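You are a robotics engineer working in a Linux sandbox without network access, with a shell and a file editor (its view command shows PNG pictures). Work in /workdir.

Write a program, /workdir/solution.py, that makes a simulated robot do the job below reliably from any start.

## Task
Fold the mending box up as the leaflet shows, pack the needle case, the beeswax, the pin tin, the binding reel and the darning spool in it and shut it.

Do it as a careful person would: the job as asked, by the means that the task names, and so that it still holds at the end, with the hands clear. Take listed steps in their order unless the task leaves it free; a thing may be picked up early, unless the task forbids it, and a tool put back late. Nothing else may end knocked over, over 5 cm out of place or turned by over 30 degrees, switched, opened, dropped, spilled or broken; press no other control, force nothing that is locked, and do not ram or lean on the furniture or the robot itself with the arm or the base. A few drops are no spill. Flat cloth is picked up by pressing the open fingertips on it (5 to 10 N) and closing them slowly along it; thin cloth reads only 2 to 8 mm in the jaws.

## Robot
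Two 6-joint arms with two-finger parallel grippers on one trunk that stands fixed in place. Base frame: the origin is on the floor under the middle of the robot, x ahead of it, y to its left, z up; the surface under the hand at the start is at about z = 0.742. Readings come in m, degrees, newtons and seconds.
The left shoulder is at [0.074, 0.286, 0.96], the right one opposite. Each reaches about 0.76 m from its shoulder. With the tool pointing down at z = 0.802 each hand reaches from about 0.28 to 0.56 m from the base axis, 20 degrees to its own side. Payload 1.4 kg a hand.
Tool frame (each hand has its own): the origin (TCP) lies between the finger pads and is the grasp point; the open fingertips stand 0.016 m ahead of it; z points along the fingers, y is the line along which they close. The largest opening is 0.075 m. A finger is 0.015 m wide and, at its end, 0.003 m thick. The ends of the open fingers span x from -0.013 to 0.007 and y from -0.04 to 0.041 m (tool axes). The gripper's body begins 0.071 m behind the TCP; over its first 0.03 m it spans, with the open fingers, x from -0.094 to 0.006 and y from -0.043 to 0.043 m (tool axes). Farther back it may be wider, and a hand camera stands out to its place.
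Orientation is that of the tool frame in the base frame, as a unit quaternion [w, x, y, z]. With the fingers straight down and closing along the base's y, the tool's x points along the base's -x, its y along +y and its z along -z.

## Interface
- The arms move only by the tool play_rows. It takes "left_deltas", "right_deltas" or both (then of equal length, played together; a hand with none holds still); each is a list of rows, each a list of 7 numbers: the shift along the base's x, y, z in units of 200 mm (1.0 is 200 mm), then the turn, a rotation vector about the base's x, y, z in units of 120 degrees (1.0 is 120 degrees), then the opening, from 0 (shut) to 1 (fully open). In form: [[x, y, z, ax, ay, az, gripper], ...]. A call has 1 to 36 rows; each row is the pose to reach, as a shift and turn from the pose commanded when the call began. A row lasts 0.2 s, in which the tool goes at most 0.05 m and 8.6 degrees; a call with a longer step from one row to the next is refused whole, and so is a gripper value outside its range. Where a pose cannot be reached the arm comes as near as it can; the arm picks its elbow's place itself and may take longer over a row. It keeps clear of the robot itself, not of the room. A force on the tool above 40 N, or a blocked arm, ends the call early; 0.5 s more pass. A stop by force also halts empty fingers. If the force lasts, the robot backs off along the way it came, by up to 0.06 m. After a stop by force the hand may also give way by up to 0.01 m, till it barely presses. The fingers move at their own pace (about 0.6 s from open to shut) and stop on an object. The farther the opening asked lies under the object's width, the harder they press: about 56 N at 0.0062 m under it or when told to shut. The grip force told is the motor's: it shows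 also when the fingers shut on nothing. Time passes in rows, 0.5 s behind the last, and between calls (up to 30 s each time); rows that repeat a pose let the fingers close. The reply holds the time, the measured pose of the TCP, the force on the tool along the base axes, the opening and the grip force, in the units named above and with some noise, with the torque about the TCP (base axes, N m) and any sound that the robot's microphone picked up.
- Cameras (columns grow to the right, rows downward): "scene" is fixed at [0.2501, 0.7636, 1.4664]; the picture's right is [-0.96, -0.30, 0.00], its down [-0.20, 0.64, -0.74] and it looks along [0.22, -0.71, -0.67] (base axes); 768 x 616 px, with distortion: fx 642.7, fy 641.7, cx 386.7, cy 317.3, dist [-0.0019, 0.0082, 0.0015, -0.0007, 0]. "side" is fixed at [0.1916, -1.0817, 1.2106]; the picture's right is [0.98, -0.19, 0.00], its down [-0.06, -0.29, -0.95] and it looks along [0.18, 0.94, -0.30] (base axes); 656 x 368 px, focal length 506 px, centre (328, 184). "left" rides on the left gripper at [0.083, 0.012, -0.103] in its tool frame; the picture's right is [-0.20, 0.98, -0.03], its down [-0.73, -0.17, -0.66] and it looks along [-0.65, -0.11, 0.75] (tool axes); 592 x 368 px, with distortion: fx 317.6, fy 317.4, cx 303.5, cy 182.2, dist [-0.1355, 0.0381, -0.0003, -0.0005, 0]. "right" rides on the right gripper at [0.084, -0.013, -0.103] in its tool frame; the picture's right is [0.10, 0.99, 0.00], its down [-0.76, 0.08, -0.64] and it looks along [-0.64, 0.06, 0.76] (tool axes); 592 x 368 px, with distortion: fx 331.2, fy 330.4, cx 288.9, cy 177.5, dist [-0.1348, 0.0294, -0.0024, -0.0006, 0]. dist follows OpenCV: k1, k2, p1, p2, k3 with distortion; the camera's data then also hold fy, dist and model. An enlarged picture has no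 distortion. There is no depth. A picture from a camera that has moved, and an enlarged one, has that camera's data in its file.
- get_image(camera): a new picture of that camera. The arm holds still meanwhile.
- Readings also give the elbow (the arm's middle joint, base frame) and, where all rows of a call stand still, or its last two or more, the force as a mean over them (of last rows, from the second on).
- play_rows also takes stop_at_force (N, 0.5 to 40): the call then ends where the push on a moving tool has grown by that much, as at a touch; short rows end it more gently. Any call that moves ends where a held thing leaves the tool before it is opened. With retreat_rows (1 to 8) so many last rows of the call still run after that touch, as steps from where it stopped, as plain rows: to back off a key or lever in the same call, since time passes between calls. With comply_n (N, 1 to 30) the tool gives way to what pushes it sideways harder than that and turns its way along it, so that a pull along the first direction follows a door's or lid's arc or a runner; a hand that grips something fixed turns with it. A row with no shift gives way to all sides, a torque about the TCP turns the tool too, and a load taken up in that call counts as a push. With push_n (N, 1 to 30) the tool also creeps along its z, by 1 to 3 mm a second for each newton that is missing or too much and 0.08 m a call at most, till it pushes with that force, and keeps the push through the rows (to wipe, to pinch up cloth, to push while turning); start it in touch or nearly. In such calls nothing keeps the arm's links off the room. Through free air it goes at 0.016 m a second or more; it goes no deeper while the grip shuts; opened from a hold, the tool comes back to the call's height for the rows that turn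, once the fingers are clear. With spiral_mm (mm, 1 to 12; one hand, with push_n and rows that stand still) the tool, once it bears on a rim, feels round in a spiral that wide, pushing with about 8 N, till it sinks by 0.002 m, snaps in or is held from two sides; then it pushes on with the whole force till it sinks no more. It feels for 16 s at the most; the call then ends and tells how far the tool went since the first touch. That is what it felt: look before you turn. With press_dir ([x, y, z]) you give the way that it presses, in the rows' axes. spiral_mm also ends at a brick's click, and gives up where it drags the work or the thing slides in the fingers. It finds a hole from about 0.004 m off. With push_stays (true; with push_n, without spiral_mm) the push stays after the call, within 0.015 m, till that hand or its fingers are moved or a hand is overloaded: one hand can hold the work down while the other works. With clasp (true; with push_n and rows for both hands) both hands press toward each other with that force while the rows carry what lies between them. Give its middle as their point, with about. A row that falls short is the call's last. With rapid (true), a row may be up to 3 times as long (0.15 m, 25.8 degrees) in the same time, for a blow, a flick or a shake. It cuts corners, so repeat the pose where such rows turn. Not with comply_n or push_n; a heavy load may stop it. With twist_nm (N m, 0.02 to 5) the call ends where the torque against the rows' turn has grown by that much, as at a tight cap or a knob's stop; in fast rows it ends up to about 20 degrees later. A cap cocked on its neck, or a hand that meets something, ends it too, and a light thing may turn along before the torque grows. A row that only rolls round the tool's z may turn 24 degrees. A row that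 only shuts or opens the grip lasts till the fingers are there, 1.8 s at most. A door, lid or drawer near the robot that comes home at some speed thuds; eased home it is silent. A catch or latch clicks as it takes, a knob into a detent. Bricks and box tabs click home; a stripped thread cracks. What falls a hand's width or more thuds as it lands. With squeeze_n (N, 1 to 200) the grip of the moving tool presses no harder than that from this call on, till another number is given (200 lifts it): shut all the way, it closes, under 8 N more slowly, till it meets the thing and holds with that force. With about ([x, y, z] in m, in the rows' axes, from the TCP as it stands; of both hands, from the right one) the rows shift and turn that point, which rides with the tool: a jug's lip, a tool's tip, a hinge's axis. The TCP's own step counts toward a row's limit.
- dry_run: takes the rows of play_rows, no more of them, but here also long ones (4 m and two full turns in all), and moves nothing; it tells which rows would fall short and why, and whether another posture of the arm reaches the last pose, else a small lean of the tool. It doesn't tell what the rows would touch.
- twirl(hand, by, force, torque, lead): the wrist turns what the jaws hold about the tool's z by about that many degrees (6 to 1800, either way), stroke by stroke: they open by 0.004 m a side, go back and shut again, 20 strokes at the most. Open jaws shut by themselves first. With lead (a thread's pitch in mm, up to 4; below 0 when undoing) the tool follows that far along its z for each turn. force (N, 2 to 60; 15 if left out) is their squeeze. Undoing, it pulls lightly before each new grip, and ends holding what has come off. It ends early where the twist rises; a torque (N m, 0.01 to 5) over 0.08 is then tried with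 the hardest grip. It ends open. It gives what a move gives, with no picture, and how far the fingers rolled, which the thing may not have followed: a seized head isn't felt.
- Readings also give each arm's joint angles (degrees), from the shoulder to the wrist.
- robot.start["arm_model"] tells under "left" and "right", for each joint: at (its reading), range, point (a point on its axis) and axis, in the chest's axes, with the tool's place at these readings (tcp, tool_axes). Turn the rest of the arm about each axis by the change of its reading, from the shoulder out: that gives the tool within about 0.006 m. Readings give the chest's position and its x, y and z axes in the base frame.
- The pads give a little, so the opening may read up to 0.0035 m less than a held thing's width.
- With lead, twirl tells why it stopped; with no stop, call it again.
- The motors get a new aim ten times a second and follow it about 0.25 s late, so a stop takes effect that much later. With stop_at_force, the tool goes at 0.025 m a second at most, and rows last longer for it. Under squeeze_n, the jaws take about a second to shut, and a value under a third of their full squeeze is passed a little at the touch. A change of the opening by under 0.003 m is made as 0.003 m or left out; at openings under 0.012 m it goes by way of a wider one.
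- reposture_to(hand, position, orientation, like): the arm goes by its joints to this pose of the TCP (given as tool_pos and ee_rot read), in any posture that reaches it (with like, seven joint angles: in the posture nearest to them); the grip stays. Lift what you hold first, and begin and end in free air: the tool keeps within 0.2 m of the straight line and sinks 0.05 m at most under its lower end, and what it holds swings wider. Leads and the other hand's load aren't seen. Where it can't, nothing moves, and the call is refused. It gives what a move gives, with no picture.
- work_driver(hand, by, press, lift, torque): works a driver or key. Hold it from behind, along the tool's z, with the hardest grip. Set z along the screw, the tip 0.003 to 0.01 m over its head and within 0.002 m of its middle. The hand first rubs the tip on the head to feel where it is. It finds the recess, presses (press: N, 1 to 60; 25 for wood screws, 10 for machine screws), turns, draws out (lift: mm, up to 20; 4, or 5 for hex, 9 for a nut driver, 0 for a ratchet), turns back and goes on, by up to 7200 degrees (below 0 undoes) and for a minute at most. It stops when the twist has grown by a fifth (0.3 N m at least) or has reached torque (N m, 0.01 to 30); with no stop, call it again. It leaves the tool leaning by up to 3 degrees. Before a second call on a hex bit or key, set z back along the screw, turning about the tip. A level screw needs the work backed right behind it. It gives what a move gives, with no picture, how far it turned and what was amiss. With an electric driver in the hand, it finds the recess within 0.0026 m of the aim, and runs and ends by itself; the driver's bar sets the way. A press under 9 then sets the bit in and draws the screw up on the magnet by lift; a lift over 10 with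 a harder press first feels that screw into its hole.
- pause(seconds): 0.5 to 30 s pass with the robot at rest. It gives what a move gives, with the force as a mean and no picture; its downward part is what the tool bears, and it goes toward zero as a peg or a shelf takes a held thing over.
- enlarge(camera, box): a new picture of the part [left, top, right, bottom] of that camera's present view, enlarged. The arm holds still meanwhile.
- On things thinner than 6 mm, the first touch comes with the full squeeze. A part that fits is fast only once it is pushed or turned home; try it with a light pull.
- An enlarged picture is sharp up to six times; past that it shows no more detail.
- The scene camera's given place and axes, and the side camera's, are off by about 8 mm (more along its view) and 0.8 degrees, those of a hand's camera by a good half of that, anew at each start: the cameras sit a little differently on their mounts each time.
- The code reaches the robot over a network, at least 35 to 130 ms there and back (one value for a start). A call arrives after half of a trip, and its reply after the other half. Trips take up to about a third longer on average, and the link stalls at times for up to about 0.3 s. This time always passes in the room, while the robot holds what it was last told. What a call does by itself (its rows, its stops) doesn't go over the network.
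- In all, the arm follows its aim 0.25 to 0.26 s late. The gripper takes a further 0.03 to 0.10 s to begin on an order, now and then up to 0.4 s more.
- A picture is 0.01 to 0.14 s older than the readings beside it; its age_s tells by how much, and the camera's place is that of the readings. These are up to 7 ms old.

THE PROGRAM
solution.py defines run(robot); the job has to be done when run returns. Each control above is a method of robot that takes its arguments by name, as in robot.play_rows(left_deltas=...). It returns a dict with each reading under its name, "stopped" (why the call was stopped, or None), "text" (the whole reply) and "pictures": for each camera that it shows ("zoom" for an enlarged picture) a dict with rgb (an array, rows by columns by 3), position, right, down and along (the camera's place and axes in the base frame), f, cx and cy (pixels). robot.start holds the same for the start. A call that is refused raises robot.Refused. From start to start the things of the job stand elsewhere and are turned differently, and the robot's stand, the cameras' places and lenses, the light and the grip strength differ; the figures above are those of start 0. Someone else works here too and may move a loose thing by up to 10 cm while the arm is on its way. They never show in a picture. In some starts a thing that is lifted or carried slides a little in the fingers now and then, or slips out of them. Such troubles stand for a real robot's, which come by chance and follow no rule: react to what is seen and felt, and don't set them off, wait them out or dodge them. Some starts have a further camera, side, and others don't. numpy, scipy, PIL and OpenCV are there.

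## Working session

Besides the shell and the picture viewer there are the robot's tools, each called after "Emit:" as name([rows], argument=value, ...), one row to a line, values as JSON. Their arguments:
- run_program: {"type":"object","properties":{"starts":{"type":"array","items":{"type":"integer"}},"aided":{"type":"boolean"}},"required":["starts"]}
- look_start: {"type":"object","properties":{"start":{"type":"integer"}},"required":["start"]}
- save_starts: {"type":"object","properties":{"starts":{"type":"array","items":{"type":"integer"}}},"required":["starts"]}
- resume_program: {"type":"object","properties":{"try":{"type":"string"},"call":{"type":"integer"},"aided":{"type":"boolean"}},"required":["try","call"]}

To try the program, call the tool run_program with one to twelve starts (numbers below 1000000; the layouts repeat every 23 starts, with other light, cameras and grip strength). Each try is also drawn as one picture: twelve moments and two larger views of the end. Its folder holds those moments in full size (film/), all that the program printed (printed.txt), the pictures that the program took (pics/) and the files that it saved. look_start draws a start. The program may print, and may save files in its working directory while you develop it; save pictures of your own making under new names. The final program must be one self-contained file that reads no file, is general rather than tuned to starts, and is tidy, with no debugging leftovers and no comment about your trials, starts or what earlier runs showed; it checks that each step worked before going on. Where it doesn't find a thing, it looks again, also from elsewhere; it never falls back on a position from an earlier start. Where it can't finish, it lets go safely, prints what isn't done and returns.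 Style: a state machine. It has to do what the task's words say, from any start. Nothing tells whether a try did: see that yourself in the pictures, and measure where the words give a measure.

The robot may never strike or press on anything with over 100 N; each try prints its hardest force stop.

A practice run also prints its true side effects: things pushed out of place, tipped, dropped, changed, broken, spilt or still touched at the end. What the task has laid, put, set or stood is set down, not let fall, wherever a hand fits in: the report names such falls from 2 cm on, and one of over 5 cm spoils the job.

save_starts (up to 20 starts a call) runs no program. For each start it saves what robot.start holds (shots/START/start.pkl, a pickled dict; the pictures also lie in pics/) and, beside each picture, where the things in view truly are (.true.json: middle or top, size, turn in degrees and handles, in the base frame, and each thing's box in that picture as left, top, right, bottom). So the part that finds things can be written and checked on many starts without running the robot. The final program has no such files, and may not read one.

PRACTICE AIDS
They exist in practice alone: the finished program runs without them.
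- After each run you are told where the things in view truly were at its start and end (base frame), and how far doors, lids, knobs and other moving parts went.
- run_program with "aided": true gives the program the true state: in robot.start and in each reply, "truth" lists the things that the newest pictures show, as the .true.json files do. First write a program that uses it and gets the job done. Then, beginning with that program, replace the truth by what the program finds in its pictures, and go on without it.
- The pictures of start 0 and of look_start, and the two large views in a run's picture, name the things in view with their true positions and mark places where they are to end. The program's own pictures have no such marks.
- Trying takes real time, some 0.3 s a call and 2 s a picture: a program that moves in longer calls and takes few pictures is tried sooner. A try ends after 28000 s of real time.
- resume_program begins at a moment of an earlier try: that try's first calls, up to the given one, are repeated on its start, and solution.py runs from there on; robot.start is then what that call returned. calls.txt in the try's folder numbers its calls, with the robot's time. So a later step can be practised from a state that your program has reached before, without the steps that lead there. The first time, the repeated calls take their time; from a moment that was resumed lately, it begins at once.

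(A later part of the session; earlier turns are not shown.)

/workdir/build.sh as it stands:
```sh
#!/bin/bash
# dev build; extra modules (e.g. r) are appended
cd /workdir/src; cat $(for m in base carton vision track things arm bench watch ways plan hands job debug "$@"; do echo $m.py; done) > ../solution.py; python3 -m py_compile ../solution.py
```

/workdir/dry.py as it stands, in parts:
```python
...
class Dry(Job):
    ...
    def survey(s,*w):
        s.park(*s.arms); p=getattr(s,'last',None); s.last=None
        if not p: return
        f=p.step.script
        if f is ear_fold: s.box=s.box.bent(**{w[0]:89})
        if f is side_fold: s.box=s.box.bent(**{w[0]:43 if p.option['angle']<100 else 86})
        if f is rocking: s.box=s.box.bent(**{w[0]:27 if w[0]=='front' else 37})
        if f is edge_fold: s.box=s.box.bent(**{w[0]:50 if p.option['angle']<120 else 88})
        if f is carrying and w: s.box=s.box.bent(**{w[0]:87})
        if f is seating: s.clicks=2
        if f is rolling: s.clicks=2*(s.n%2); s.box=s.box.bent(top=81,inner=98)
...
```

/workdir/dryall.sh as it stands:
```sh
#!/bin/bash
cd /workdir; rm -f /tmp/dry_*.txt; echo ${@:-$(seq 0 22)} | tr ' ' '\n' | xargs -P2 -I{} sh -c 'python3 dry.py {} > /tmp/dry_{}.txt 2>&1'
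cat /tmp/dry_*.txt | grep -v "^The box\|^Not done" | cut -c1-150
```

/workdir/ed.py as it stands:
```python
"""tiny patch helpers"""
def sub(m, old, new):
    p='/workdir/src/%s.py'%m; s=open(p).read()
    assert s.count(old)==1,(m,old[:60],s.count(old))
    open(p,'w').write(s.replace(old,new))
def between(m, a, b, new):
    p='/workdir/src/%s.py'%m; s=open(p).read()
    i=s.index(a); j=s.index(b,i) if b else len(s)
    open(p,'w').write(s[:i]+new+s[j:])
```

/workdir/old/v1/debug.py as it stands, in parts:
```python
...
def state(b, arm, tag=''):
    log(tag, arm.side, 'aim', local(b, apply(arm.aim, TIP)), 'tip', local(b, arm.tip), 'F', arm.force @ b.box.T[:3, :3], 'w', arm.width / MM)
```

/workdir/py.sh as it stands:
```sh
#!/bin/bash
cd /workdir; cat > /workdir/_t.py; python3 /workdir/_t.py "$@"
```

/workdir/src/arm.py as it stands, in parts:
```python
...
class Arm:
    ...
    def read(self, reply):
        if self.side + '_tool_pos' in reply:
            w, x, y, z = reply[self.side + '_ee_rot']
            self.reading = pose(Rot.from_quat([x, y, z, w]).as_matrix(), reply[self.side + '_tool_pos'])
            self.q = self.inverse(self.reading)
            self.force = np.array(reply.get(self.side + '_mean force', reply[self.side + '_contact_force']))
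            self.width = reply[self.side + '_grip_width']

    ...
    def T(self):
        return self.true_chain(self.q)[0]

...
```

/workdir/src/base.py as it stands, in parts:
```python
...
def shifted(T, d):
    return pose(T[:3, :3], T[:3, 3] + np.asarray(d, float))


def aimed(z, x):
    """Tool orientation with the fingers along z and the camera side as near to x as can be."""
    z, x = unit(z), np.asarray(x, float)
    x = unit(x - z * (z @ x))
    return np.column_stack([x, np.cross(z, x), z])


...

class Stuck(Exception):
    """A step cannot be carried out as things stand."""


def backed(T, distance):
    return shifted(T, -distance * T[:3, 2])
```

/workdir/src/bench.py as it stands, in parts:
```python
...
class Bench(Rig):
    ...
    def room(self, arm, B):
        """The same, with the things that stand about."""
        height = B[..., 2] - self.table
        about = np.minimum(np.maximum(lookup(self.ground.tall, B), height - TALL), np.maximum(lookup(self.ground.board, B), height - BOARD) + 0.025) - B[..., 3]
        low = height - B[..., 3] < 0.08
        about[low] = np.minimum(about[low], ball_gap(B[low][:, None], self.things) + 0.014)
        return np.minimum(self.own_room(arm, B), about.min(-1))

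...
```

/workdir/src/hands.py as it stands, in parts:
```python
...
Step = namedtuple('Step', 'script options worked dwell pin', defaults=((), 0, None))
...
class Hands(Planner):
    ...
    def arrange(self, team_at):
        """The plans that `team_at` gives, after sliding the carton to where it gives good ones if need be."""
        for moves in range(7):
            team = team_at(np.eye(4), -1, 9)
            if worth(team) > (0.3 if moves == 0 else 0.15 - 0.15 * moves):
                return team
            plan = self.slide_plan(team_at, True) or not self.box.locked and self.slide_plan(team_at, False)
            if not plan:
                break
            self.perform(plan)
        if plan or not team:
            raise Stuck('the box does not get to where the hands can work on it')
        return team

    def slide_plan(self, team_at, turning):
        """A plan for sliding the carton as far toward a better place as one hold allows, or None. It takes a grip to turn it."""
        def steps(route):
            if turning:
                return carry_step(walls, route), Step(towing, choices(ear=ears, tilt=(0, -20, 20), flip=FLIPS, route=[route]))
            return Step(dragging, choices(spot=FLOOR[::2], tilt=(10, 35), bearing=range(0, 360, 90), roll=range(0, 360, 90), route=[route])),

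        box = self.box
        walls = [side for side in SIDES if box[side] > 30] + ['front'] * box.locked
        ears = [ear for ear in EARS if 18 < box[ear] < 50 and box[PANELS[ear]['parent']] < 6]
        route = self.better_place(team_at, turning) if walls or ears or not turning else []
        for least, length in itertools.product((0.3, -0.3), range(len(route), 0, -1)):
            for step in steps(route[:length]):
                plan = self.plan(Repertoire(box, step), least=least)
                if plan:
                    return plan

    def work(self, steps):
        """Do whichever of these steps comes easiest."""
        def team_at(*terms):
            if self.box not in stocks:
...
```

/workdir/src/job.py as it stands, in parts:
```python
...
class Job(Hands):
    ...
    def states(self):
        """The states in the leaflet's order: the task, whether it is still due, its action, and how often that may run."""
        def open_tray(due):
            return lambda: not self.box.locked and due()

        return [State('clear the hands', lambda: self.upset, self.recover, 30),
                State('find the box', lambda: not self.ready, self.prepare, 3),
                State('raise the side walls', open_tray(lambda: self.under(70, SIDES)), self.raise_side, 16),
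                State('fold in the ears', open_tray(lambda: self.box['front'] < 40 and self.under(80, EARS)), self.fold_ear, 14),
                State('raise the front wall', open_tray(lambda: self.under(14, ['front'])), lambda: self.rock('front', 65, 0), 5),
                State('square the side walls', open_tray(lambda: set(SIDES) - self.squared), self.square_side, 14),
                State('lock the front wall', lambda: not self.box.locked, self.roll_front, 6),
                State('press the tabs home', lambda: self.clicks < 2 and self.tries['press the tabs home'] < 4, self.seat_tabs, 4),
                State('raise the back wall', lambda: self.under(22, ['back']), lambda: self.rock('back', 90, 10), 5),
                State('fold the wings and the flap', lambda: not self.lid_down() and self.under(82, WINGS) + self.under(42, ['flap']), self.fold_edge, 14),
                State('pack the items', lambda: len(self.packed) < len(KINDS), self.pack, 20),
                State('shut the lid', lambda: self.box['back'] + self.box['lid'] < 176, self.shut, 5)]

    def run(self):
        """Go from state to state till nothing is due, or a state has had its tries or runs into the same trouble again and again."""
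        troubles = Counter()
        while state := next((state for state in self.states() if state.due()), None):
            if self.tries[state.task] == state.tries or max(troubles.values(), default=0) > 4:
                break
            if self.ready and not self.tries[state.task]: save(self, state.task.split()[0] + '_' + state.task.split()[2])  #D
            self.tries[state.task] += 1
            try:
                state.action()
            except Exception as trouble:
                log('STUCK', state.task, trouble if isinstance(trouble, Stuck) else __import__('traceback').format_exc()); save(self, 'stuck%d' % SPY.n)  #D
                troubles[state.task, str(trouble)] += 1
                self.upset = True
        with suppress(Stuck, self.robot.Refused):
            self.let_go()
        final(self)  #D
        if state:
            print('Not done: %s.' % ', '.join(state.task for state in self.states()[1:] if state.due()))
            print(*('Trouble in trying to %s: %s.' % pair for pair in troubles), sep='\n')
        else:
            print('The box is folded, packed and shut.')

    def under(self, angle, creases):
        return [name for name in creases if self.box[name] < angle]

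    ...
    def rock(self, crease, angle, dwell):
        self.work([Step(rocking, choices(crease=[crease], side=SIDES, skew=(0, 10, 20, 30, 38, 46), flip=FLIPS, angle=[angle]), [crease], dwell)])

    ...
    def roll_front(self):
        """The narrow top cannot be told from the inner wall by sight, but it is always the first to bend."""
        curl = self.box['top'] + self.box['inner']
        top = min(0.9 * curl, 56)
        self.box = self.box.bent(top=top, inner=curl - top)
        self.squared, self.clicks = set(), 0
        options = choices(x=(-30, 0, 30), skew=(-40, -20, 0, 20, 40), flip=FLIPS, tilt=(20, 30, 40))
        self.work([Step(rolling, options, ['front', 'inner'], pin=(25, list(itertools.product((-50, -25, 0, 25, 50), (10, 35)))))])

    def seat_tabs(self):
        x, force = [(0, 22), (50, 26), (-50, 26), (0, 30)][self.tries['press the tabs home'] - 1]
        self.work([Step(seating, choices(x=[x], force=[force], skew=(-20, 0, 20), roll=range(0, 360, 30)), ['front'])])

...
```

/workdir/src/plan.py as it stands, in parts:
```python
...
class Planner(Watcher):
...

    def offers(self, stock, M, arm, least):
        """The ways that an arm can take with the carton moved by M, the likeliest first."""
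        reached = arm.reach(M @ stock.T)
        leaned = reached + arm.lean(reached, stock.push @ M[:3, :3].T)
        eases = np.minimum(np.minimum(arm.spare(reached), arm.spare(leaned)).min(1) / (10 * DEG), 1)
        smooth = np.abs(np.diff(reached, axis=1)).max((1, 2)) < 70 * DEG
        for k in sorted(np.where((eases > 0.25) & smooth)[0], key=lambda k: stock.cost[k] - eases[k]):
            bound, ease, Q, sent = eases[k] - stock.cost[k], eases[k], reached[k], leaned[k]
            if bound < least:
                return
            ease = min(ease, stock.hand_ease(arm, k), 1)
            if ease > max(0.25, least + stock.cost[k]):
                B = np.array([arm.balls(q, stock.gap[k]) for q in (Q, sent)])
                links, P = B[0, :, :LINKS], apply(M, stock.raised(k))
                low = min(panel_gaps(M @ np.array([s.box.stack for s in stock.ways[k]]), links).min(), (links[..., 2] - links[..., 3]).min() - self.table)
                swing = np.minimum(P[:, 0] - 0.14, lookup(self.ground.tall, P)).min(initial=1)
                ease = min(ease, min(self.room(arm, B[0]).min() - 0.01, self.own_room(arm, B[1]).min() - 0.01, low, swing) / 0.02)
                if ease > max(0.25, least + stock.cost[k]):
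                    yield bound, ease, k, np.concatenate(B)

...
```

```bash
cd /workdir && ./py.sh <<'EOF'
from ed import *
sub('base', '''class Stuck(Exception):
    """A step cannot be carried out as things stand."""


def backed(T, distance):
    return shifted(T, -distance * T[:3, 2])
''', '''class Stuck(Exception):
    """A step cannot be carried out as things stand."""


class Cramped(Stuck):
    """There is no place on the bench where the hands can do a step."""
''')
sub('base', '''def aimed(z, x):''', '''def backed(T, distance):
    return shifted(T, -distance * T[:3, 2])


def aimed(z, x):''')
sub('hands', '''        if plan or not team:
            raise Stuck('the box does not get to where the hands can work on it')
        return team
''', '''        if plan:
            raise Stuck('the box does not get to where the hands can work on it')
        if not team:
            raise Cramped('there is no room for the hands')
        return team
''')
sub('job', '''        self.work([Step(rolling, options, ['front', 'inner'], pin=(25, list(itertools.product((-50, -25, 0, 25, 50), (10, 35)))))])
''', '''        try:
            self.work([Step(rolling, options, ['front', 'inner'], pin=(25, list(itertools.product((-50, -25, 0, 25, 50), (10, 35)))))])
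        except Cramped:
            self.rock('back', 80, 5)    # With its lid off the table the carton needs less room.
''')
sub('job', "self.under(22, ['back'])", "self.under(30, ['back'])")
sub('plan', '''        smooth = np.abs''', '''        eases *= 1 - min(0.15 * self.setbacks, 0.5) * np.random.default_rng((self.setbacks, len(arm.side))).random(len(eases))
        smooth = np.abs''')
sub('plan', '''    def offers(self, stock, M, arm, least):
        """The ways that an arm can take with the carton moved by M, the likeliest first."""''', '''    setbacks = 0

    def offers(self, stock, M, arm, least):
        """The ways that an arm can take with the carton moved by M, the likeliest first. Setbacks shuffle them, so that tries differ."""''')
sub('job', '''                state.action()
''', '''                state.action()
                self.setbacks *= state.action == self.recover
''')
sub('job', '''                self.upset = True
''', '''                self.upset, self.setbacks = True, self.setbacks + 1
''')
s=open('dry.py').read()
s=s.replace("        if not p: return\n","        if not p or not w: return\n").replace("27 if w[0]=='front' else 37","27 if w[0]=='front' else 37 if p.option['angle']>85 else 31")
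open('dry.py','w').write(s)
EOF
./build.sh; time ./dryall.sh 16 6
```

```text
# 16 cpu 148 sim 969 moves 11 min merit [0.34, 0.48, 0.58]
# 6 cpu 92 sim 948 moves 8 min merit [0.3, 0.33, 0.41]
real	2m28.925s
user	3m55.763s
sys	0m4.600s
```

Emit:
run_program(starts=[216,217,218,219,220,221,222,223,224,225,226,227], aided=true)

```text
start 216: the program ran to its end; ended at 1416 s after 758 calls; force stops 0; side effects: none; picture: runs/056_start216/film.png
truly, at the start (base frame, m): mending box middle [0.411, 0.292, 0.735], turned 23.0 degrees; needle case middle [0.473, -0.258, 0.752], turned -101.0 degrees; mending box inside top [0.41, 0.294, 0.736], turned 23.0 degrees; beeswax middle [0.405, -0.215, 0.752], turned 174.0 degrees; pin tin middle [0.515, -0.092, 0.752], turned 23.0 degrees; binding reel middle [0.43, -0.17, 0.752], turned -26.0 degrees; darning spool middle [0.522, -0.192, 0.756], turned -88.0 degrees; mending box left front ear middle [0.346, 0.155, 0.735], turned to -0.0 degrees (shut 90.0, open 0.0); mending box left side middle [0.307, 0.247, 0.735], turned to 0.0 degrees (shut 90.0, open 0.0); mending box wall top middle [0.459, 0.179, 0.735], turned to -0.0 degrees (shut 90.0, open 0.0); mending box inner wall middle [0.469, 0.156, 0.735], turned to 0.0 degrees (shut 90.0, open 0.0); mending box front wall middle [0.449, 0.202, 0.735], turned to -0.0 degrees (shut 90.0, open 0.0); mending box left back ear middle [0.268, 0.337, 0.735], turned to 0.0 degrees (shut 90.0, open 0.0); mending box right front ear middle [0.554, 0.244, 0.735], turned to -0.0 degrees (shut 90.0, open 0.0); mending box back wall middle [0.372, 0.382, 0.735], turned to -0.0 degrees (shut 90.0, open 0.0); mending box right side middle [0.515, 0.337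, 0.735], turned to 0.0 degrees (shut 90.0, open 0.0)
truly, at the end (base frame, m): mending box middle [0.345, 0.095, 0.735], turned -33.0 degrees; needle case middle [0.473, -0.259, 0.752], turned -101.0 degrees; mending box inside top [0.346, 0.097, 0.736], turned -33.0 degrees; beeswax middle [0.405, -0.216, 0.752], turned 174.0 degrees; pin tin middle [0.515, -0.092, 0.752], turned 23.0 degrees; binding reel middle [0.43, -0.17, 0.752], turned -26.0 degrees; darning spool middle [0.522, -0.193, 0.756], turned -88.0 degrees; mending box left lid wing middle [0.354, 0.288, 0.812], turned to 47.6 degrees (shut 90.0, open 0.0); mending box left side middle [0.268, 0.145, 0.757], turned to 89.5 degrees (shut 90.0, open 0.0); mending box left back ear middle [0.329, 0.194, 0.757], turned to 87.3 degrees (shut 90.0, open 0.0); mending box lid flap middle [0.471, 0.287, 0.859], turned to 53.1 degrees (shut 90.0, open 0.0); mending box lid middle [0.438, 0.238, 0.801], turned to -0.0 degrees (shut 90.0, open 0.0); mending box left front ear middle [0.251, 0.069, 0.757], turned to 89.5 degrees (shut 90.0, open 0.0); mending box wall top middle [0.305, 0.034, 0.779], turned to 80.2 degrees (shut 90.0, open 0.0); mending box back wall middle [0.397, 0.174, 0.747], turned to 35.0 degrees (shut 90.0, open 0.0); mending box inner wall middle [0.307, 0.037, 0.758], turned to 98.7 degrees (shut 90.0, open 0.0)
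truly, parts that move: mending box left front ear turns from 90 (shut) to 0 (open) degrees: -0 at the start, -9.4 to 151.4 on the way, 89.5 at the end; mending box left side turns from 90 (shut) to 0 (open) degrees: 0 at the start, -0.1 to 145.7 on the way, 89.5 at the end; mending box wall top turns from 90 (shut) to 0 (open) degrees: -0 at the start, -0 to 98.6 on the way, 80.2 at the end; mending box inner wall turns from 90 (shut) to 0 (open) degrees: 0 at the start, 0 to 109.5 on the way, 98.7 at the end; mending box front wall turns from 90 (shut) to 0 (open) degrees: -0 at the start, -0 to 90.9 on the way, 89.4 at the end; mending box left back ear turns from 90 (shut) to 0 (open) degrees: 0 at the start, -18.4 to 148.7 on the way, 87.3 at the end; mending box right front ear turns from 90 (shut) to 0 (open) degrees: -0 at the start, -19.4 to 158 on the way, 89.5 at the end; mending box back wall turns from 90 (shut) to 0 (open) degrees: -0 at the start, -1.2 to 84.2 on the way, 35 at the end
Not done: fold the wings and the flap, pack the items, shut the lid.
Trouble in trying to raise the side walls: the right hand fell short.
Trouble in trying to fold the wings and the flap: no free way for the right arm.

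start 217: the program ran to its end; ended at 1758 s after 1038 calls; force stops 0; side effects: none; picture: runs/056_start217/film.png
truly, at the start (base frame, m): mending box middle [0.317, 0.232, 0.734], turned -84.0 degrees; needle case middle [0.552, -0.021, 0.751], turned -51.0 degrees; mending box inside top [0.319, 0.232, 0.736], turned -84.0 degrees; beeswax middle [0.541, -0.077, 0.752], turned -2.0 degrees; pin tin middle [0.478, -0.106, 0.752], turned -105.0 degrees; binding reel middle [0.379, -0.046, 0.751], turned -17.0 degrees; darning spool middle [0.479, 0.012, 0.757], turned -45.0 degrees; mending box back wall middle [0.415, 0.243, 0.734], turned to -0.0 degrees (shut 90.0, open 0.0); mending box right side middle [0.329, 0.12, 0.734], turned to 0.0 degrees (shut 90.0, open 0.0); mending box right back ear middle [0.426, 0.131, 0.734], turned to 0.0 degrees (shut 90.0, open 0.0); mending box left side middle [0.304, 0.345, 0.734], turned to 0.0 degrees (shut 90.0, open 0.0); mending box front wall middle [0.219, 0.221, 0.734], turned to -0.0 degrees (shut 90.0, open 0.0); mending box left back ear middle [0.401, 0.355, 0.734], turned to 0.0 degrees (shut 90.0, open 0.0); mending box lid middle [0.507, 0.253, 0.734], turned to 0.0 degrees (shut 90.0, open 0.0); mending box wall top middle [0.194, 0.219, 0.734], turned to -0.0 degrees (shut 90.0, open 0.0); mending box right front ear middle [0.23, 0.109, 0.734], turned to -0.0 degrees (shut 90.0, open 0.0)
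truly, at the end (base frame, m): mending box middle [0.411, 0.209, 0.734], turned -144.0 degrees; needle case middle [0.412, 0.205, 0.745], turned 37.0 degrees; mending box inside top [0.412, 0.208, 0.736], turned -144.0 degrees; beeswax middle [0.47, 0.211, 0.746], turned -85.0 degrees; pin tin middle [0.359, 0.203, 0.745], turned 96.0 degrees; binding reel middle [0.432, 0.259, 0.745], turned 50.0 degrees; darning spool middle [0.391, 0.157, 0.751], turned -53.0 degrees; mending box wall top middle [0.368, 0.269, 0.777], turned to 87.1 degrees (shut 90.0, open 0.0); mending box right front ear middle [0.316, 0.231, 0.756], turned to 89.5 degrees (shut 90.0, open 0.0); mending box front wall middle [0.366, 0.271, 0.756], turned to 89.3 degrees (shut 90.0, open 0.0); mending box inner wall middle [0.37, 0.266, 0.756], turned to 92.0 degrees (shut 90.0, open 0.0); mending box lid flap middle [0.373, 0.262, 0.754], turned to 84.3 degrees (shut 90.0, open 0.0); mending box left front ear middle [0.42, 0.307, 0.756], turned to 89.5 degrees (shut 90.0, open 0.0)
truly, parts that move: mending box back wall turns from 90 (shut) to 0 (open) degrees: -0 at the start, -1.2 to 90.6 on the way, 87.2 at the end; mending box right side turns from 90 (shut) to 0 (open) degrees: 0 at the start, 0 to 144.7 on the way, 89.5 at the end; mending box right back ear turns from 90 (shut) to 0 (open) degrees: 0 at the start, -16.4 to 152.7 on the way, 89.3 at the end; mending box left side turns from 90 (shut) to 0 (open) degrees: 0 at the start, 0 to 144.6 on the way, 89.8 at the end; mending box front wall turns from 90 (shut) to 0 (open) degrees: -0 at the start, -0.2 to 91 on the way, 89.3 at the end; mending box left back ear turns from 90 (shut) to 0 (open) degrees: 0 at the start, -16.3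 to 148.8 on the way, 89.3 at the end; mending box lid turns from 90 (shut) to 0 (open) degrees: 0 at the start, -1.4 to 95.2 on the way, 95.1 at the end; mending box wall top turns from 90 (shut) to 0 (open) degrees: -0 at the start, -0 to 98.6 on the way, 87.1 at the end
The box is folded, packed and shut.

start 218: the program ran to its end; ended at 1668 s after 987 calls; force stops 0; side effects: none; picture: runs/056_start218/film.png
truly, at the start (base frame, m): mending box middle [0.456, 0.195, 0.739], turned 23.0 degrees; needle case middle [0.401, -0.169, 0.756], turned -127.0 degrees; mending box inside top [0.456, 0.197, 0.741], turned 23.0 degrees; beeswax middle [0.445, -0.09, 0.756], turned -89.0 degrees; pin tin middle [0.504, -0.153, 0.757], turned 37.0 degrees; binding reel middle [0.549, -0.236, 0.756], turned -59.0 degrees; darning spool middle [0.472, -0.214, 0.762], turned 128.0 degrees; mending box left side middle [0.352, 0.151, 0.739], turned to 0.0 degrees (shut 90.0, open 0.0); mending box left front ear middle [0.391, 0.059, 0.739], turned to -0.0 degrees (shut 90.0, open 0.0); mending box left back ear middle [0.314, 0.241, 0.739], turned to 0.0 degrees (shut 90.0, open 0.0); mending box front wall middle [0.495, 0.105, 0.739], turned to -0.0 degrees (shut 90.0, open 0.0); mending box back wall middle [0.418, 0.286, 0.739], turned to -0.0 degrees (shut 90.0, open 0.0); mending box wall top middle [0.504, 0.082, 0.739], turned to -0.0 degrees (shut 90.0, open 0.0); mending box left lid wing middle [0.286, 0.334, 0.739], turned to 0.0 degrees (shut 90.0, open 0.0); mending box inner wall middle [0.514, 0.059, 0.739], turned to 0.0 degrees (shut 90.0, open 0.0); mending box lid middle [0.382, 0.371, 0.739], turned to 0.0 degrees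 (shut 90.0, open 0.0)
truly, at the end (base frame, m): mending box middle [0.387, 0.204, 0.739], turned -137.0 degrees; needle case middle [0.44, 0.211, 0.75], turned -107.0 degrees; mending box inside top [0.388, 0.202, 0.741], turned -137.0 degrees; beeswax middle [0.388, 0.203, 0.751], turned -138.0 degrees; pin tin middle [0.376, 0.151, 0.752], turned 140.0 degrees; binding reel middle [0.337, 0.195, 0.751], turned 30.0 degrees; darning spool middle [0.405, 0.256, 0.757], turned 66.0 degrees; mending box wall top middle [0.337, 0.258, 0.783], turned to 80.4 degrees (shut 90.0, open 0.0); mending box front wall middle [0.335, 0.26, 0.761], turned to 89.4 degrees (shut 90.0, open 0.0); mending box inner wall middle [0.339, 0.255, 0.763], turned to 98.6 degrees (shut 90.0, open 0.0); mending box left front ear middle [0.384, 0.301, 0.761], turned to 89.5 degrees (shut 90.0, open 0.0); mending box lid flap middle [0.342, 0.251, 0.761], turned to 84.8 degrees (shut 90.0, open 0.0); mending box right front ear middle [0.289, 0.214, 0.761], turned to 89.5 degrees (shut 90.0, open 0.0); mending box lid middle [0.391, 0.198, 0.78], turned to 94.7 degrees (shut 90.0, open 0.0); mending box left side middle [0.454, 0.266, 0.761], turned to 89.5 degrees (shut 90.0, open 0.0); mending box left lid wing middle [0.454, 0.259, 0.764], turned to 87.8 degrees (shut 90.0, open 0.0)
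truly, parts that move: mending box left side turns from 90 (shut) to 0 (open) degrees: 0 at the start, -0.4 to 144.4 on the way, 89.5 at the end; mending box left front ear turns from 90 (shut) to 0 (open) degrees: -0 at the start, -7.6 to 156.1 on the way, 89.5 at the end; mending box left back ear turns from 90 (shut) to 0 (open) degrees: 0 at the start, -15.7 to 148.2 on the way, 89.3 at the end; mending box front wall turns from 90 (shut) to 0 (open) degrees: -0 at the start, -0 to 90.7 on the way, 89.4 at the end; mending box back wall turns from 90 (shut) to 0 (open) degrees: -0 at the start, -1.2 to 90.6 on the way, 87.2 at the end; mending box wall top turns from 90 (shut) to 0 (open) degrees: -0 at the start, -0 to 98 on the way, 80.4 at the end; mending box left lid wing turns from 90 (shut) to 0 (open) degrees: 0 at the start, 0 to 148.6 on the way, 87.8 at the end; mending box inner wall turns from 90 (shut) to 0 (open) degrees: 0 at the start, 0 to 110.2 on the way, 98.6 at the end
The box is folded, packed and shut.

start 219: the program ran to its end; ended at 1840 s after 1104 calls; force stops 0; side effects: none; picture: runs/056_start219/film.png
truly, at the start (base frame, m): mending box middle [0.426, 0.171, 0.733], turned 3.0 degrees; needle case middle [0.516, -0.272, 0.751], turned -38.0 degrees; mending box inside top [0.426, 0.172, 0.735], turned 3.0 degrees; beeswax middle [0.582, -0.306, 0.751], turned -44.0 degrees; pin tin middle [0.568, -0.16, 0.752], turned -144.0 degrees; binding reel middle [0.49, -0.198, 0.751], turned -115.0 degrees; darning spool middle [0.578, -0.217, 0.757], turned -13.0 degrees; mending box left front ear middle [0.318, 0.065, 0.733], turned to -0.0 degrees (shut 90.0, open 0.0); mending box left side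 middle [0.313, 0.166, 0.733], turned to 0.0 degrees (shut 90.0, open 0.0); mending box wall top middle [0.432, 0.048, 0.733], turned to -0.0 degrees (shut 90.0, open 0.0); mending box inner wall middle [0.433, 0.023, 0.733], turned to 0.0 degrees (shut 90.0, open 0.0); mending box front wall middle [0.43, 0.073, 0.733], turned to -0.0 degrees (shut 90.0, open 0.0); mending box left back ear middle [0.309, 0.263, 0.733], turned to 0.0 degrees (shut 90.0, open 0.0); mending box right front ear middle [0.543, 0.076, 0.733], turned to -0.0 degrees (shut 90.0, open 0.0); mending box back wall middle [0.422, 0.269, 0.733], turned to -0.0 degrees (shut 90.0, open 0.0); mending box right side middle [0.539, 0.176, 0.733], turned to 0.0 degrees (shut 90.0, open 0.0)
truly, at the end (base frame, m): mending box middle [0.399, 0.126, 0.733], turned -139.0 degrees; needle case middle [0.386, 0.065, 0.745], turned 74.0 degrees; mending box inside top [0.4, 0.125, 0.735], turned -139.0 degrees; beeswax middle [0.344, 0.109, 0.745], turned 43.0 degrees; pin tin middle [0.4, 0.124, 0.745], turned 137.0 degrees; binding reel middle [0.452, 0.131, 0.744], turned -43.0 degrees; darning spool middle [0.417, 0.176, 0.751], turned -140.0 degrees
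truly, parts that move: mending box left front ear turns from 90 (shut) to 0 (open) degrees: -0 at the start, -4 to 150.5 on the way, 89.5 at the end; mending box left side turns from 90 (shut) to 0 (open) degrees: 0 at the start, -0.2 to 143.3 on the way, 89.5 at the end; mending box wall top turns from 90 (shut) to 0 (open) degrees: -0 at the start, -0 to 98.6 on the way, 88.8 at the end; mending box inner wall turns from 90 (shut) to 0 (open) degrees: 0 at the start, 0 to 110.2 on the way, 90.2 at the end; mending box front wall turns from 90 (shut) to 0 (open) degrees: -0 at the start, -0 to 90.8 on the way, 89.3 at the end; mending box left back ear turns from 90 (shut) to 0 (open) degrees: 0 at the start, -12.4 to 151.5 on the way, 89.4 at the end; mending box right front ear turns from 90 (shut) to 0 (open) degrees: -0 at the start, -20.3 to 153.7 on the way, 89.5 at the end; mending box back wall turns from 90 (shut) to 0 (open) degrees: -0 at the start, -1.2 to 90.6 on the way, 87.2 at the end
The box is folded, packed and shut.

start 220: the program ran to its end; ended at 1611 s after 951 calls; force stops 0; side effects: none; picture: runs/056_start220/film.png
truly, at the start (base frame, m): mending box middle [0.473, 0.153, 0.747], turned 33.0 degrees; needle case middle [0.399, -0.18, 0.763], turned 40.0 degrees; mending box inside top [0.472, 0.155, 0.748], turned 33.0 degrees; beeswax middle [0.412, -0.118, 0.764], turned -23.0 degrees; pin tin middle [0.474, -0.137, 0.764], turned -2.0 degrees; binding reel middle [0.525, -0.177, 0.764], turned -115.0 degrees; darning spool middle [0.453, -0.211, 0.768], turned -62.0 degrees; mending box left side middle [0.378, 0.091, 0.747], turned to 0.0 degrees (shut 90.0, open 0.0); mending box left back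 ear middle [0.325, 0.173, 0.747], turned to 0.0 degrees (shut 90.0, open 0.0); mending box left front ear middle [0.434, 0.007, 0.747], turned to -0.0 degrees (shut 90.0, open 0.0); mending box left lid wing middle [0.28, 0.259, 0.747], turned to 0.0 degrees (shut 90.0, open 0.0); mending box back wall middle [0.419, 0.235, 0.747], turned to -0.0 degrees (shut 90.0, open 0.0); mending box front wall middle [0.527, 0.071, 0.747], turned to -0.0 degrees (shut 90.0, open 0.0); mending box lid middle [0.368, 0.313, 0.747], turned to -0.0 degrees (shut 90.0, open 0.0); mending box wall top middle [0.541, 0.051, 0.747], turned to -0.0 degrees (shut 90.0, open 0.0); mending box inner wall middle [0.554, 0.03, 0.747], turned to 0.0 degrees (shut 90.0, open 0.0)
truly, at the end (base frame, m): mending box middle [0.379, 0.189, 0.747], turned -140.0 degrees; needle case middle [0.398, 0.239, 0.757], turned -20.0 degrees; mending box inside top [0.38, 0.188, 0.748], turned -140.0 degrees; beeswax middle [0.436, 0.195, 0.758], turned -111.0 degrees; pin tin middle [0.381, 0.187, 0.758], turned 9.0 degrees; binding reel middle [0.329, 0.18, 0.758], turned -44.0 degrees; darning spool middle [0.364, 0.135, 0.762], turned 9.0 degrees; mending box wall top middle [0.332, 0.246, 0.791], turned to 80.4 degrees (shut 90.0, open 0.0); mending box front wall middle [0.33, 0.248, 0.769], turned to 89.4 degrees (shut 90.0, open 0.0); mending box inner wall middle [0.334, 0.243, 0.77], turned to 98.5 degrees (shut 90.0, open 0.0); mending box left front ear middle [0.381, 0.287, 0.769], turned to 89.5 degrees (shut 90.0, open 0.0); mending box lid flap middle [0.337, 0.239, 0.768], turned to 84.8 degrees (shut 90.0, open 0.0); mending box right front ear middle [0.282, 0.204, 0.769], turned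 to 89.5 degrees (shut 90.0, open 0.0); mending box lid middle [0.383, 0.184, 0.787], turned to 94.7 degrees (shut 90.0, open 0.0); mending box left side middle [0.449, 0.248, 0.769], turned to 89.6 degrees (shut 90.0, open 0.0); mending box left lid wing middle [0.449, 0.242, 0.771], turned to 88.1 degrees (shut 90.0, open 0.0)
truly, parts that move: mending box left side turns from 90 (shut) to 0 (open) degrees: 0 at the start, -0.4 to 144.4 on the way, 89.6 at the end; mending box left back ear turns from 90 (shut) to 0 (open) degrees: 0 at the start, -15.4 to 150.7 on the way, 89.3 at the end; mending box left front ear turns from 90 (shut) to 0 (open) degrees: -0 at the start, -18.7 to 154 on the way, 89.5 at the end; mending box left lid wing turns from 90 (shut) to 0 (open) degrees: 0 at the start, 0 to 149.4 on the way, 88.1 at the end; mending box back wall turns from 90 (shut) to 0 (open) degrees: -0 at the start, -1.1 to 90.6 on the way, 87.2 at the end; mending box front wall turns from 90 (shut) to 0 (open) degrees: -0 at the start, -0 to 91.2 on the way, 89.4 at the end; mending box lid turns from 90 (shut) to 0 (open) degrees: -0 at the start, -1.8 to 94.7 on the way, 94.7 at the end; mending box wall top turns from 90 (shut) to 0 (open) degrees: -0 at the start, -0 to 98.4 on the way, 80.4 at the end
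The box is folded, packed and shut.

start 221: the program ran to its end; ended at 1555 s after 950 calls; force stops 0; side effects: none; picture: runs/056_start221/film.png
truly, at the start (base frame, m): mending box middle [0.38, 0.154, 0.745], turned -36.0 degrees; needle case middle [0.476, -0.129, 0.76], turned -119.0 degrees; mending box inside top [0.381, 0.156, 0.746], turned -36.0 degrees; beeswax middle [0.421, -0.1, 0.762], turned 120.0 degrees; pin tin middle [0.404, -0.264, 0.763], turned 38.0 degrees; binding reel middle [0.463, -0.225, 0.761], turned 106.0 degrees; darning spool middle [0.368, -0.212, 0.766], turned 19.0 degrees; mending box wall top middle [0.307, 0.055, 0.745], turned to -0.0 degrees (shut 90.0, open 0.0); mending box inner wall middle [0.293, 0.035, 0.745], turned to 0.0 degrees (shut 90.0, open 0.0); mending box front wall middle [0.322, 0.075, 0.745], turned to -0.0 degrees (shut 90.0, open 0.0); mending box left front ear middle [0.23, 0.14, 0.745], turned to -0.0 degrees (shut 90.0, open 0.0); mending box left side middle [0.289, 0.221, 0.745], turned to 0.0 degrees (shut 90.0, open 0.0); notions board middle [0.432, -0.185, 0.748], turned 160.0 degrees; mending box right front ear middle [0.412, 0.006, 0.745], turned to -0.0 degrees (shut 90.0, open 0.0); mending box right side middle [0.472, 0.087, 0.745], turned to 0.0 degrees (shut 90.0, open 0.0); mending box back wall middle [0.439, 0.233, 0.745], turned to -0.0 degrees (shut 90.0, open 0.0)
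truly, at the end (base frame, m): mending box middle [0.383, 0.213, 0.745], turned -142.0 degrees; needle case middle [0.387, 0.21, 0.755], turned -82.0 degrees; mending box inside top [0.384, 0.211, 0.746], turned -142.0 degrees; beeswax middle [0.437, 0.213, 0.756], turned 39.0 degrees; pin tin middle [0.366, 0.158, 0.758], turned 165.0 degrees; binding reel middle [0.331, 0.205, 0.756], turned 159.0 degrees; darning spool middle [0.403, 0.263, 0.761], turned -64.0 degrees; mending box wall top middle [0.338, 0.27, 0.788], turned to 84.3 degrees (shut 90.0, open 0.0); mending box front wall middle [0.336, 0.273, 0.767], turned to 89.3 degrees (shut 90.0, open 0.0); mending box right front ear middle [0.287, 0.23, 0.767], turned to 89.5 degrees (shut 90.0, open 0.0); mending box inner wall middle [0.34, 0.267, 0.767], turned to 94.7 degrees (shut 90.0, open 0.0); mending box lid flap middle [0.343, 0.264, 0.766], turned to 85.0 degrees (shut 90.0, open 0.0); mending box left front ear middle [0.388, 0.31, 0.767], turned to 89.5 degrees (shut 90.0, open 0.0); mending box lid middle [0.388, 0.207, 0.786], turned to 94.5 degrees (shut 90.0, open 0.0); notions board middle [0.436, -0.188, 0.748], turned 159.0 degrees; mending box right side middle [0.311, 0.156, 0.767], turned to 89.5 degrees (shut 90.0, open 0.0)
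truly, parts that move: mending box wall top turns from 90 (shut) to 0 (open) degrees: -0 at the start, -0 to 98.6 on the way, 84.3 at the end; mending box inner wall turns from 90 (shut) to 0 (open) degrees: 0 at the start, 0 to 109.6 on the way, 94.7 at the end; mending box front wall turns from 90 (shut) to 0 (open) degrees: -0 at the start, -0 to 90.9 on the way, 89.3 at the end; mending box left front ear turns from 90 (shut) to 0 (open) degrees: -0 at the start, -1 to 152.5 on the way, 89.5 at the end; mending box left side turns from 90 (shut) to 0 (open) degrees: 0 at the start, 0 to 143.1 on the way, 89.5 at the end; mending box right front ear turns from 90 (shut) to 0 (open) degrees: -0 at the start, -7.3 to 155.2 on the way, 89.5 at the end; mending box right side turns from 90 (shut) to 0 (open) degrees: 0 at the start, -0.3 to 144.5 on the way, 89.5 at the end; mending box back wall turns from 90 (shut) to 0 (open) degrees: -0 at the start, -1.9 to 90.6 on the way, 87.2 at the end
The box is folded, packed and shut.

start 222: the program ran to its end; ended at 1376 s after 775 calls; force stops 0; side effects: none; picture: runs/056_start222/film.png
truly, at the start (base frame, m): mending box middle [0.429, 0.131, 0.738], turned -84.0 degrees; needle case middle [0.561, -0.161, 0.755], turned -140.0 degrees; mending box inside top [0.431, 0.131, 0.74], turned -84.0 degrees; beeswax middle [0.521, -0.253, 0.755], turned -96.0 degrees; pin tin middle [0.437, -0.237, 0.756], turned -166.0 degrees; binding reel middle [0.414, -0.116, 0.756], turned 93.0 degrees; darning spool middle [0.47, -0.139, 0.76], turned 156.0 degrees; mending box front wall middle [0.331, 0.12, 0.738], turned to -0.0 degrees (shut 90.0, open 0.0); mending box wall top middle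 [0.307, 0.117, 0.738], turned to -0.0 degrees (shut 90.0, open 0.0); mending box inner wall middle [0.282, 0.115, 0.738], turned to 0.0 degrees (shut 90.0, open 0.0); mending box right front ear middle [0.342, 0.008, 0.738], turned to -0.0 degrees (shut 90.0, open 0.0); mending box right side middle [0.442, 0.019, 0.738], turned to 0.0 degrees (shut 90.0, open 0.0); notions board middle [0.486, -0.185, 0.741], turned 50.0 degrees; mending box left front ear middle [0.317, 0.232, 0.738], turned to -0.0 degrees (shut 90.0, open 0.0); mending box left side middle [0.416, 0.244, 0.738], turned to 0.0 degrees (shut 90.0, open 0.0); mending box back wall middle [0.527, 0.142, 0.738], turned to -0.0 degrees (shut 90.0, open 0.0)
truly, at the end (base frame, m): mending box middle [0.38, 0.335, 0.738], turned -99.0 degrees; needle case middle [0.561, -0.161, 0.755], turned -140.0 degrees; mending box inside top [0.382, 0.334, 0.74], turned -99.0 degrees; beeswax middle [0.521, -0.253, 0.755], turned -96.0 degrees; pin tin middle [0.437, -0.237, 0.756], turned -166.0 degrees; binding reel middle [0.414, -0.116, 0.756], turned 93.0 degrees; darning spool middle [0.47, -0.139, 0.76], turned 156.0 degrees; mending box wall top middle [0.308, 0.346, 0.782], turned to 81.1 degrees (shut 90.0, open 0.0); mending box left front ear middle [0.318, 0.41, 0.76], turned to 89.5 degrees (shut 90.0, open 0.0); mending box front wall middle [0.304, 0.347, 0.76], turned to 89.4 degrees (shut 90.0, open 0.0); mending box inner wall middle [0.311, 0.346, 0.761], turned to 97.8 degrees (shut 90.0, open 0.0); mending box right front ear middle [0.298, 0.282, 0.76], turned to 89.5 degrees (shut 90.0, open 0.0); mending box left side middle [0.395, 0.425, 0.76], turned to 89.3 degrees (shut 90.0,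 open 0.0); mending box right side middle [0.366, 0.244, 0.76], turned to 88.9 degrees (shut 90.0, open 0.0); mending box left back ear middle [0.463, 0.39, 0.76], turned to 90.5 degrees (shut 90.0, open 0.0); mending box right back ear middle [0.442, 0.256, 0.76], turned to 89.0 degrees (shut 90.0, open 0.0)
truly, parts that move: mending box front wall turns from 90 (shut) to 0 (open) degrees: -0 at the start, -0.1 to 90.9 on the way, 89.4 at the end; mending box wall top turns from 90 (shut) to 0 (open) degrees: -0 at the start, -0 to 98.6 on the way, 81.1 at the end; mending box inner wall turns from 90 (shut) to 0 (open) degrees: 0 at the start, 0 to 110 on the way, 97.8 at the end; mending box right front ear turns from 90 (shut) to 0 (open) degrees: -0 at the start, -11.1 to 149.3 on the way, 89.5 at the end; mending box right side turns from 90 (shut) to 0 (open) degrees: 0 at the start, 0 to 142.6 on the way, 88.9 at the end; mending box left front ear turns from 90 (shut) to 0 (open) degrees: -0 at the start, -13.3 to 147.9 on the way, 89.5 at the end; mending box left side turns from 90 (shut) to 0 (open) degrees: 0 at the start, 0 to 143.6 on the way, 89.3 at the end; mending box back wall turns from 90 (shut) to 0 (open) degrees: -0 at the start, -1.2 to 84.7 on the way, 34.1 at the end
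Not done: fold the wings and the flap, pack the items, shut the lid.
Trouble in trying to fold the wings and the flap: there is no room for the hands.

start 223: the program ran to its end; ended at 234 s after 142 calls; force stops 0; side effects: none; picture: runs/056_start223/film.png
truly, at the start (base frame, m): mending box middle [0.405, 0.317, 0.732], turned 12.0 degrees; needle case middle [0.405, -0.019, 0.749], turned -128.0 degrees; mending box inside top [0.404, 0.318, 0.734], turned 12.0 degrees; beeswax middle [0.389, 0.054, 0.75], turned 118.0 degrees; pin tin middle [0.328, -0.003, 0.75], turned -63.0 degrees; binding reel middle [0.269, -0.001, 0.75], turned -15.0 degrees; darning spool middle [0.316, 0.072, 0.756], turned -108.0 degrees; mending box left side middle [0.294, 0.293, 0.732], turned to 0.0 degrees (shut 90.0, open 0.0); mending box left front ear middle [0.316, 0.195, 0.732], turned to -0.0 degrees (shut 90.0, open 0.0); mending box left back ear middle [0.274, 0.388, 0.732], turned to 0.0 degrees (shut 90.0, open 0.0); mending box front wall middle [0.426, 0.22, 0.732], turned to -0.0 degrees (shut 90.0, open 0.0); mending box wall top middle [0.431, 0.196, 0.732], turned to -0.0 degrees (shut 90.0, open 0.0); mending box back wall middle [0.384, 0.413, 0.732], turned to -0.0 degrees (shut 90.0, open 0.0); mending box inner wall middle [0.436, 0.172, 0.732], turned to 0.0 degrees (shut 90.0, open 0.0); mending box left lid wing middle [0.263, 0.484, 0.732], turned to 0.0 degrees (shut 90.0, open 0.0); mending box right side middle [0.515, 0.34, 0.732], turned to 0.0 degrees (shut 90.0, open 0.0)
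truly, at the end (base frame, m): mending box middle [0.405, 0.317, 0.732], turned 12.0 degrees; needle case middle [0.405, -0.019, 0.749], turned -128.0 degrees; mending box inside top [0.404, 0.318, 0.734], turned 12.0 degrees; beeswax middle [0.389, 0.054, 0.75], turned 118.0 degrees; pin tin middle [0.328, -0.003, 0.75], turned -63.0 degrees; binding reel middle [0.269, -0.001, 0.75], turned -15.0 degrees; darning spool middle [0.316, 0.072, 0.756], turned -108.0 degrees; mending box left front ear middle [0.316, 0.195, 0.732], turned to -0.0 degrees (shut 90.0, open 0.0); mending box front wall middle [0.426, 0.22, 0.732], turned to -0.0 degrees (shut 90.0, open 0.0); mending box left side middle [0.294, 0.293, 0.732], turned to 0.0 degrees (shut 90.0, open 0.0); mending box wall top middle [0.431, 0.196, 0.732], turned to -0.0 degrees (shut 90.0, open 0.0); mending box inner wall middle [0.436, 0.172, 0.732], turned to 0.0 degrees (shut 90.0, open 0.0); mending box left back ear middle [0.274, 0.388, 0.732], turned to 0.0 degrees (shut 90.0, open 0.0); mending box back wall middle [0.384, 0.413, 0.732], turned to -0.0 degrees (shut 90.0, open 0.0); mending box right front ear middle [0.536, 0.242, 0.732], turned to -0.0 degrees (shut 90.0, open 0.0); notions board middle [0.351, 0.023, 0.735], turned 94.0 degrees
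truly, parts that move: mending box left side turns from 90 (shut) to 0 (open) degrees: 0 at the start, 0 to 0 on the way, 0 at the end; mending box left front ear turns from 90 (shut) to 0 (open) degrees: -0 at the start, -0 to -0 on the way, -0 at the end; mending box left back ear turns from 90 (shut) to 0 (open) degrees: 0 at the start, 0 to 0 on the way, 0 at the end; mending box front wall turns from 90 (shut) to 0 (open) degrees: -0 at the start, -0 to -0 on the way, -0 at the end; mending box wall top turns from 90 (shut) to 0 (open) degrees: -0 at the start, -0 to -0 on the way, -0 at the end; mending box back wall turns from 90 (shut) to 0 (open) degrees: -0 at the start, -0 to -0 on the way, -0 at the end; mending box inner wall turns from 90 (shut) to 0 (open) degrees: 0 at the start, 0 to 0 on the way, 0 at the end; mending box left lid wing turns from 90 (shut) to 0 (open) degrees: 0 at the start, 0 to 0 on the way, 0 at the end
Not done: raise the side walls, fold in the ears, raise the front wall, square the side walls, lock the front wall, press the tabs home, raise the back wall, fold the wings and the flap, pack the items, shut the lid.
Trouble in trying to raise the side walls: the right hand fell short.
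Trouble in trying to clear the hands: the left hand fell short.
Trouble in trying to clear the hands: the right hand fell short.

start 224: the program ran to its end; ended at 1030 s after 622 calls; force stops 0; side effects: none; picture: runs/056_start224/film.png
truly, at the start (base frame, m): mending box middle [0.341, 0.143, 0.747], turned -96.0 degrees; needle case middle [0.351, -0.123, 0.764], turned -152.0 degrees; mending box inside top [0.342, 0.143, 0.748], turned -96.0 degrees; beeswax middle [0.426, -0.11, 0.764], turned 164.0 degrees; pin tin middle [0.451, -0.177, 0.765], turned 144.0 degrees; binding reel middle [0.448, -0.232, 0.765], turned -92.0 degrees; darning spool middle [0.366, -0.196, 0.768], turned -109.0 degrees; notions board middle [0.42, -0.166, 0.75], turned -163.0 degrees; mending box right front ear middle [0.229, 0.041, 0.747], turned to -0.0 degrees (shut 90.0, open 0.0); mending box front wall middle [0.243, 0.153, 0.747], turned to -0.0 degrees (shut 90.0, open 0.0); mending box right side middle [0.329, 0.03, 0.747], turned to 0.0 degrees (shut 90.0, open 0.0); mending box wall top middle [0.218, 0.156, 0.747], turned to -0.0 degrees (shut 90.0, open 0.0); mending box inner wall middle [0.194, 0.159, 0.747], turned to 0.0 degrees (shut 90.0, open 0.0); mending box right back ear middle [0.426, 0.02, 0.747], turned to 0.0 degrees (shut 90.0, open 0.0); mending box back wall middle [0.438, 0.132, 0.747], turned to -0.0 degrees (shut 90.0, open 0.0); mending box left front ear middle [0.253, 0.266, 0.747], turned to -0.0 degrees (shut 90.0, open 0.0)
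truly, at the end (base frame, m): mending box middle [0.336, 0.276, 0.747], turned -171.0 degrees; needle case middle [0.352, -0.123, 0.764], turned -152.0 degrees; mending box inside top [0.336, 0.274, 0.748], turned -171.0 degrees; beeswax middle [0.427, -0.111, 0.764], turned 164.0 degrees; pin tin middle [0.452, -0.177, 0.765], turned 144.0 degrees; binding reel middle [0.449, -0.232, 0.765], turned -92.0 degrees; darning spool middle [0.366, -0.196, 0.768], turned -109.0 degrees; mending box right front ear middle [0.261, 0.339, 0.769], turned to 89.5 degrees (shut 90.0, open 0.0); mending box wall top middle [0.325, 0.349, 0.79], turned to 80.3 degrees (shut 90.0, open 0.0); mending box front wall middle [0.324, 0.352, 0.768], turned to 89.4 degrees (shut 90.0, open 0.0); mending box inner wall middle [0.325, 0.345, 0.77], turned to 98.6 degrees (shut 90.0, open 0.0); mending box right side middle [0.245, 0.262, 0.768], turned to 88.9 degrees (shut 90.0, open 0.0); mending box left front ear middle [0.389, 0.359, 0.769], turned to 89.5 degrees (shut 90.0, open 0.0); mending box right back ear middle [0.281, 0.186, 0.769], turned to 71.7 degrees (shut 90.0, open 0.0); mending box left side middle [0.427, 0.29, 0.768], turned to 88.6 degrees (shut 90.0, open 0.0); notions board middle [0.42, -0.166, 0.75], turned -163.0 degrees
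truly, parts that move: mending box right front ear turns from 90 (shut) to 0 (open) degrees: -0 at the start, -9.3 to 149.5 on the way, 89.5 at the end; mending box front wall turns from 90 (shut) to 0 (open) degrees: -0 at the start, -0 to 91.1 on the way, 89.4 at the end; mending box right side turns from 90 (shut) to 0 (open) degrees: 0 at the start, 0 to 141.6 on the way, 88.9 at the end; mending box wall top turns from 90 (shut) to 0 (open) degrees: -0 at the start, -0 to 98.6 on the way, 80.3 at the end; mending box inner wall turns from 90 (shut) to 0 (open) degrees: 0 at the start, 0 to 110 on the way, 98.6 at the end; mending box right back ear turns from 90 (shut) to 0 (open) degrees: 0 at the start, -11.9 to 154.9 on the way, 71.7 at the end; mending box back wall turns from 90 (shut) to 0 (open) degrees: -0 at the start, -2 to 14.5 on the way, -0.4 at the end; mending box left front ear turns from 90 (shut) to 0 (open) degrees: -0 at the start, -8.2 to 155.9 on the way, 89.5 at the end
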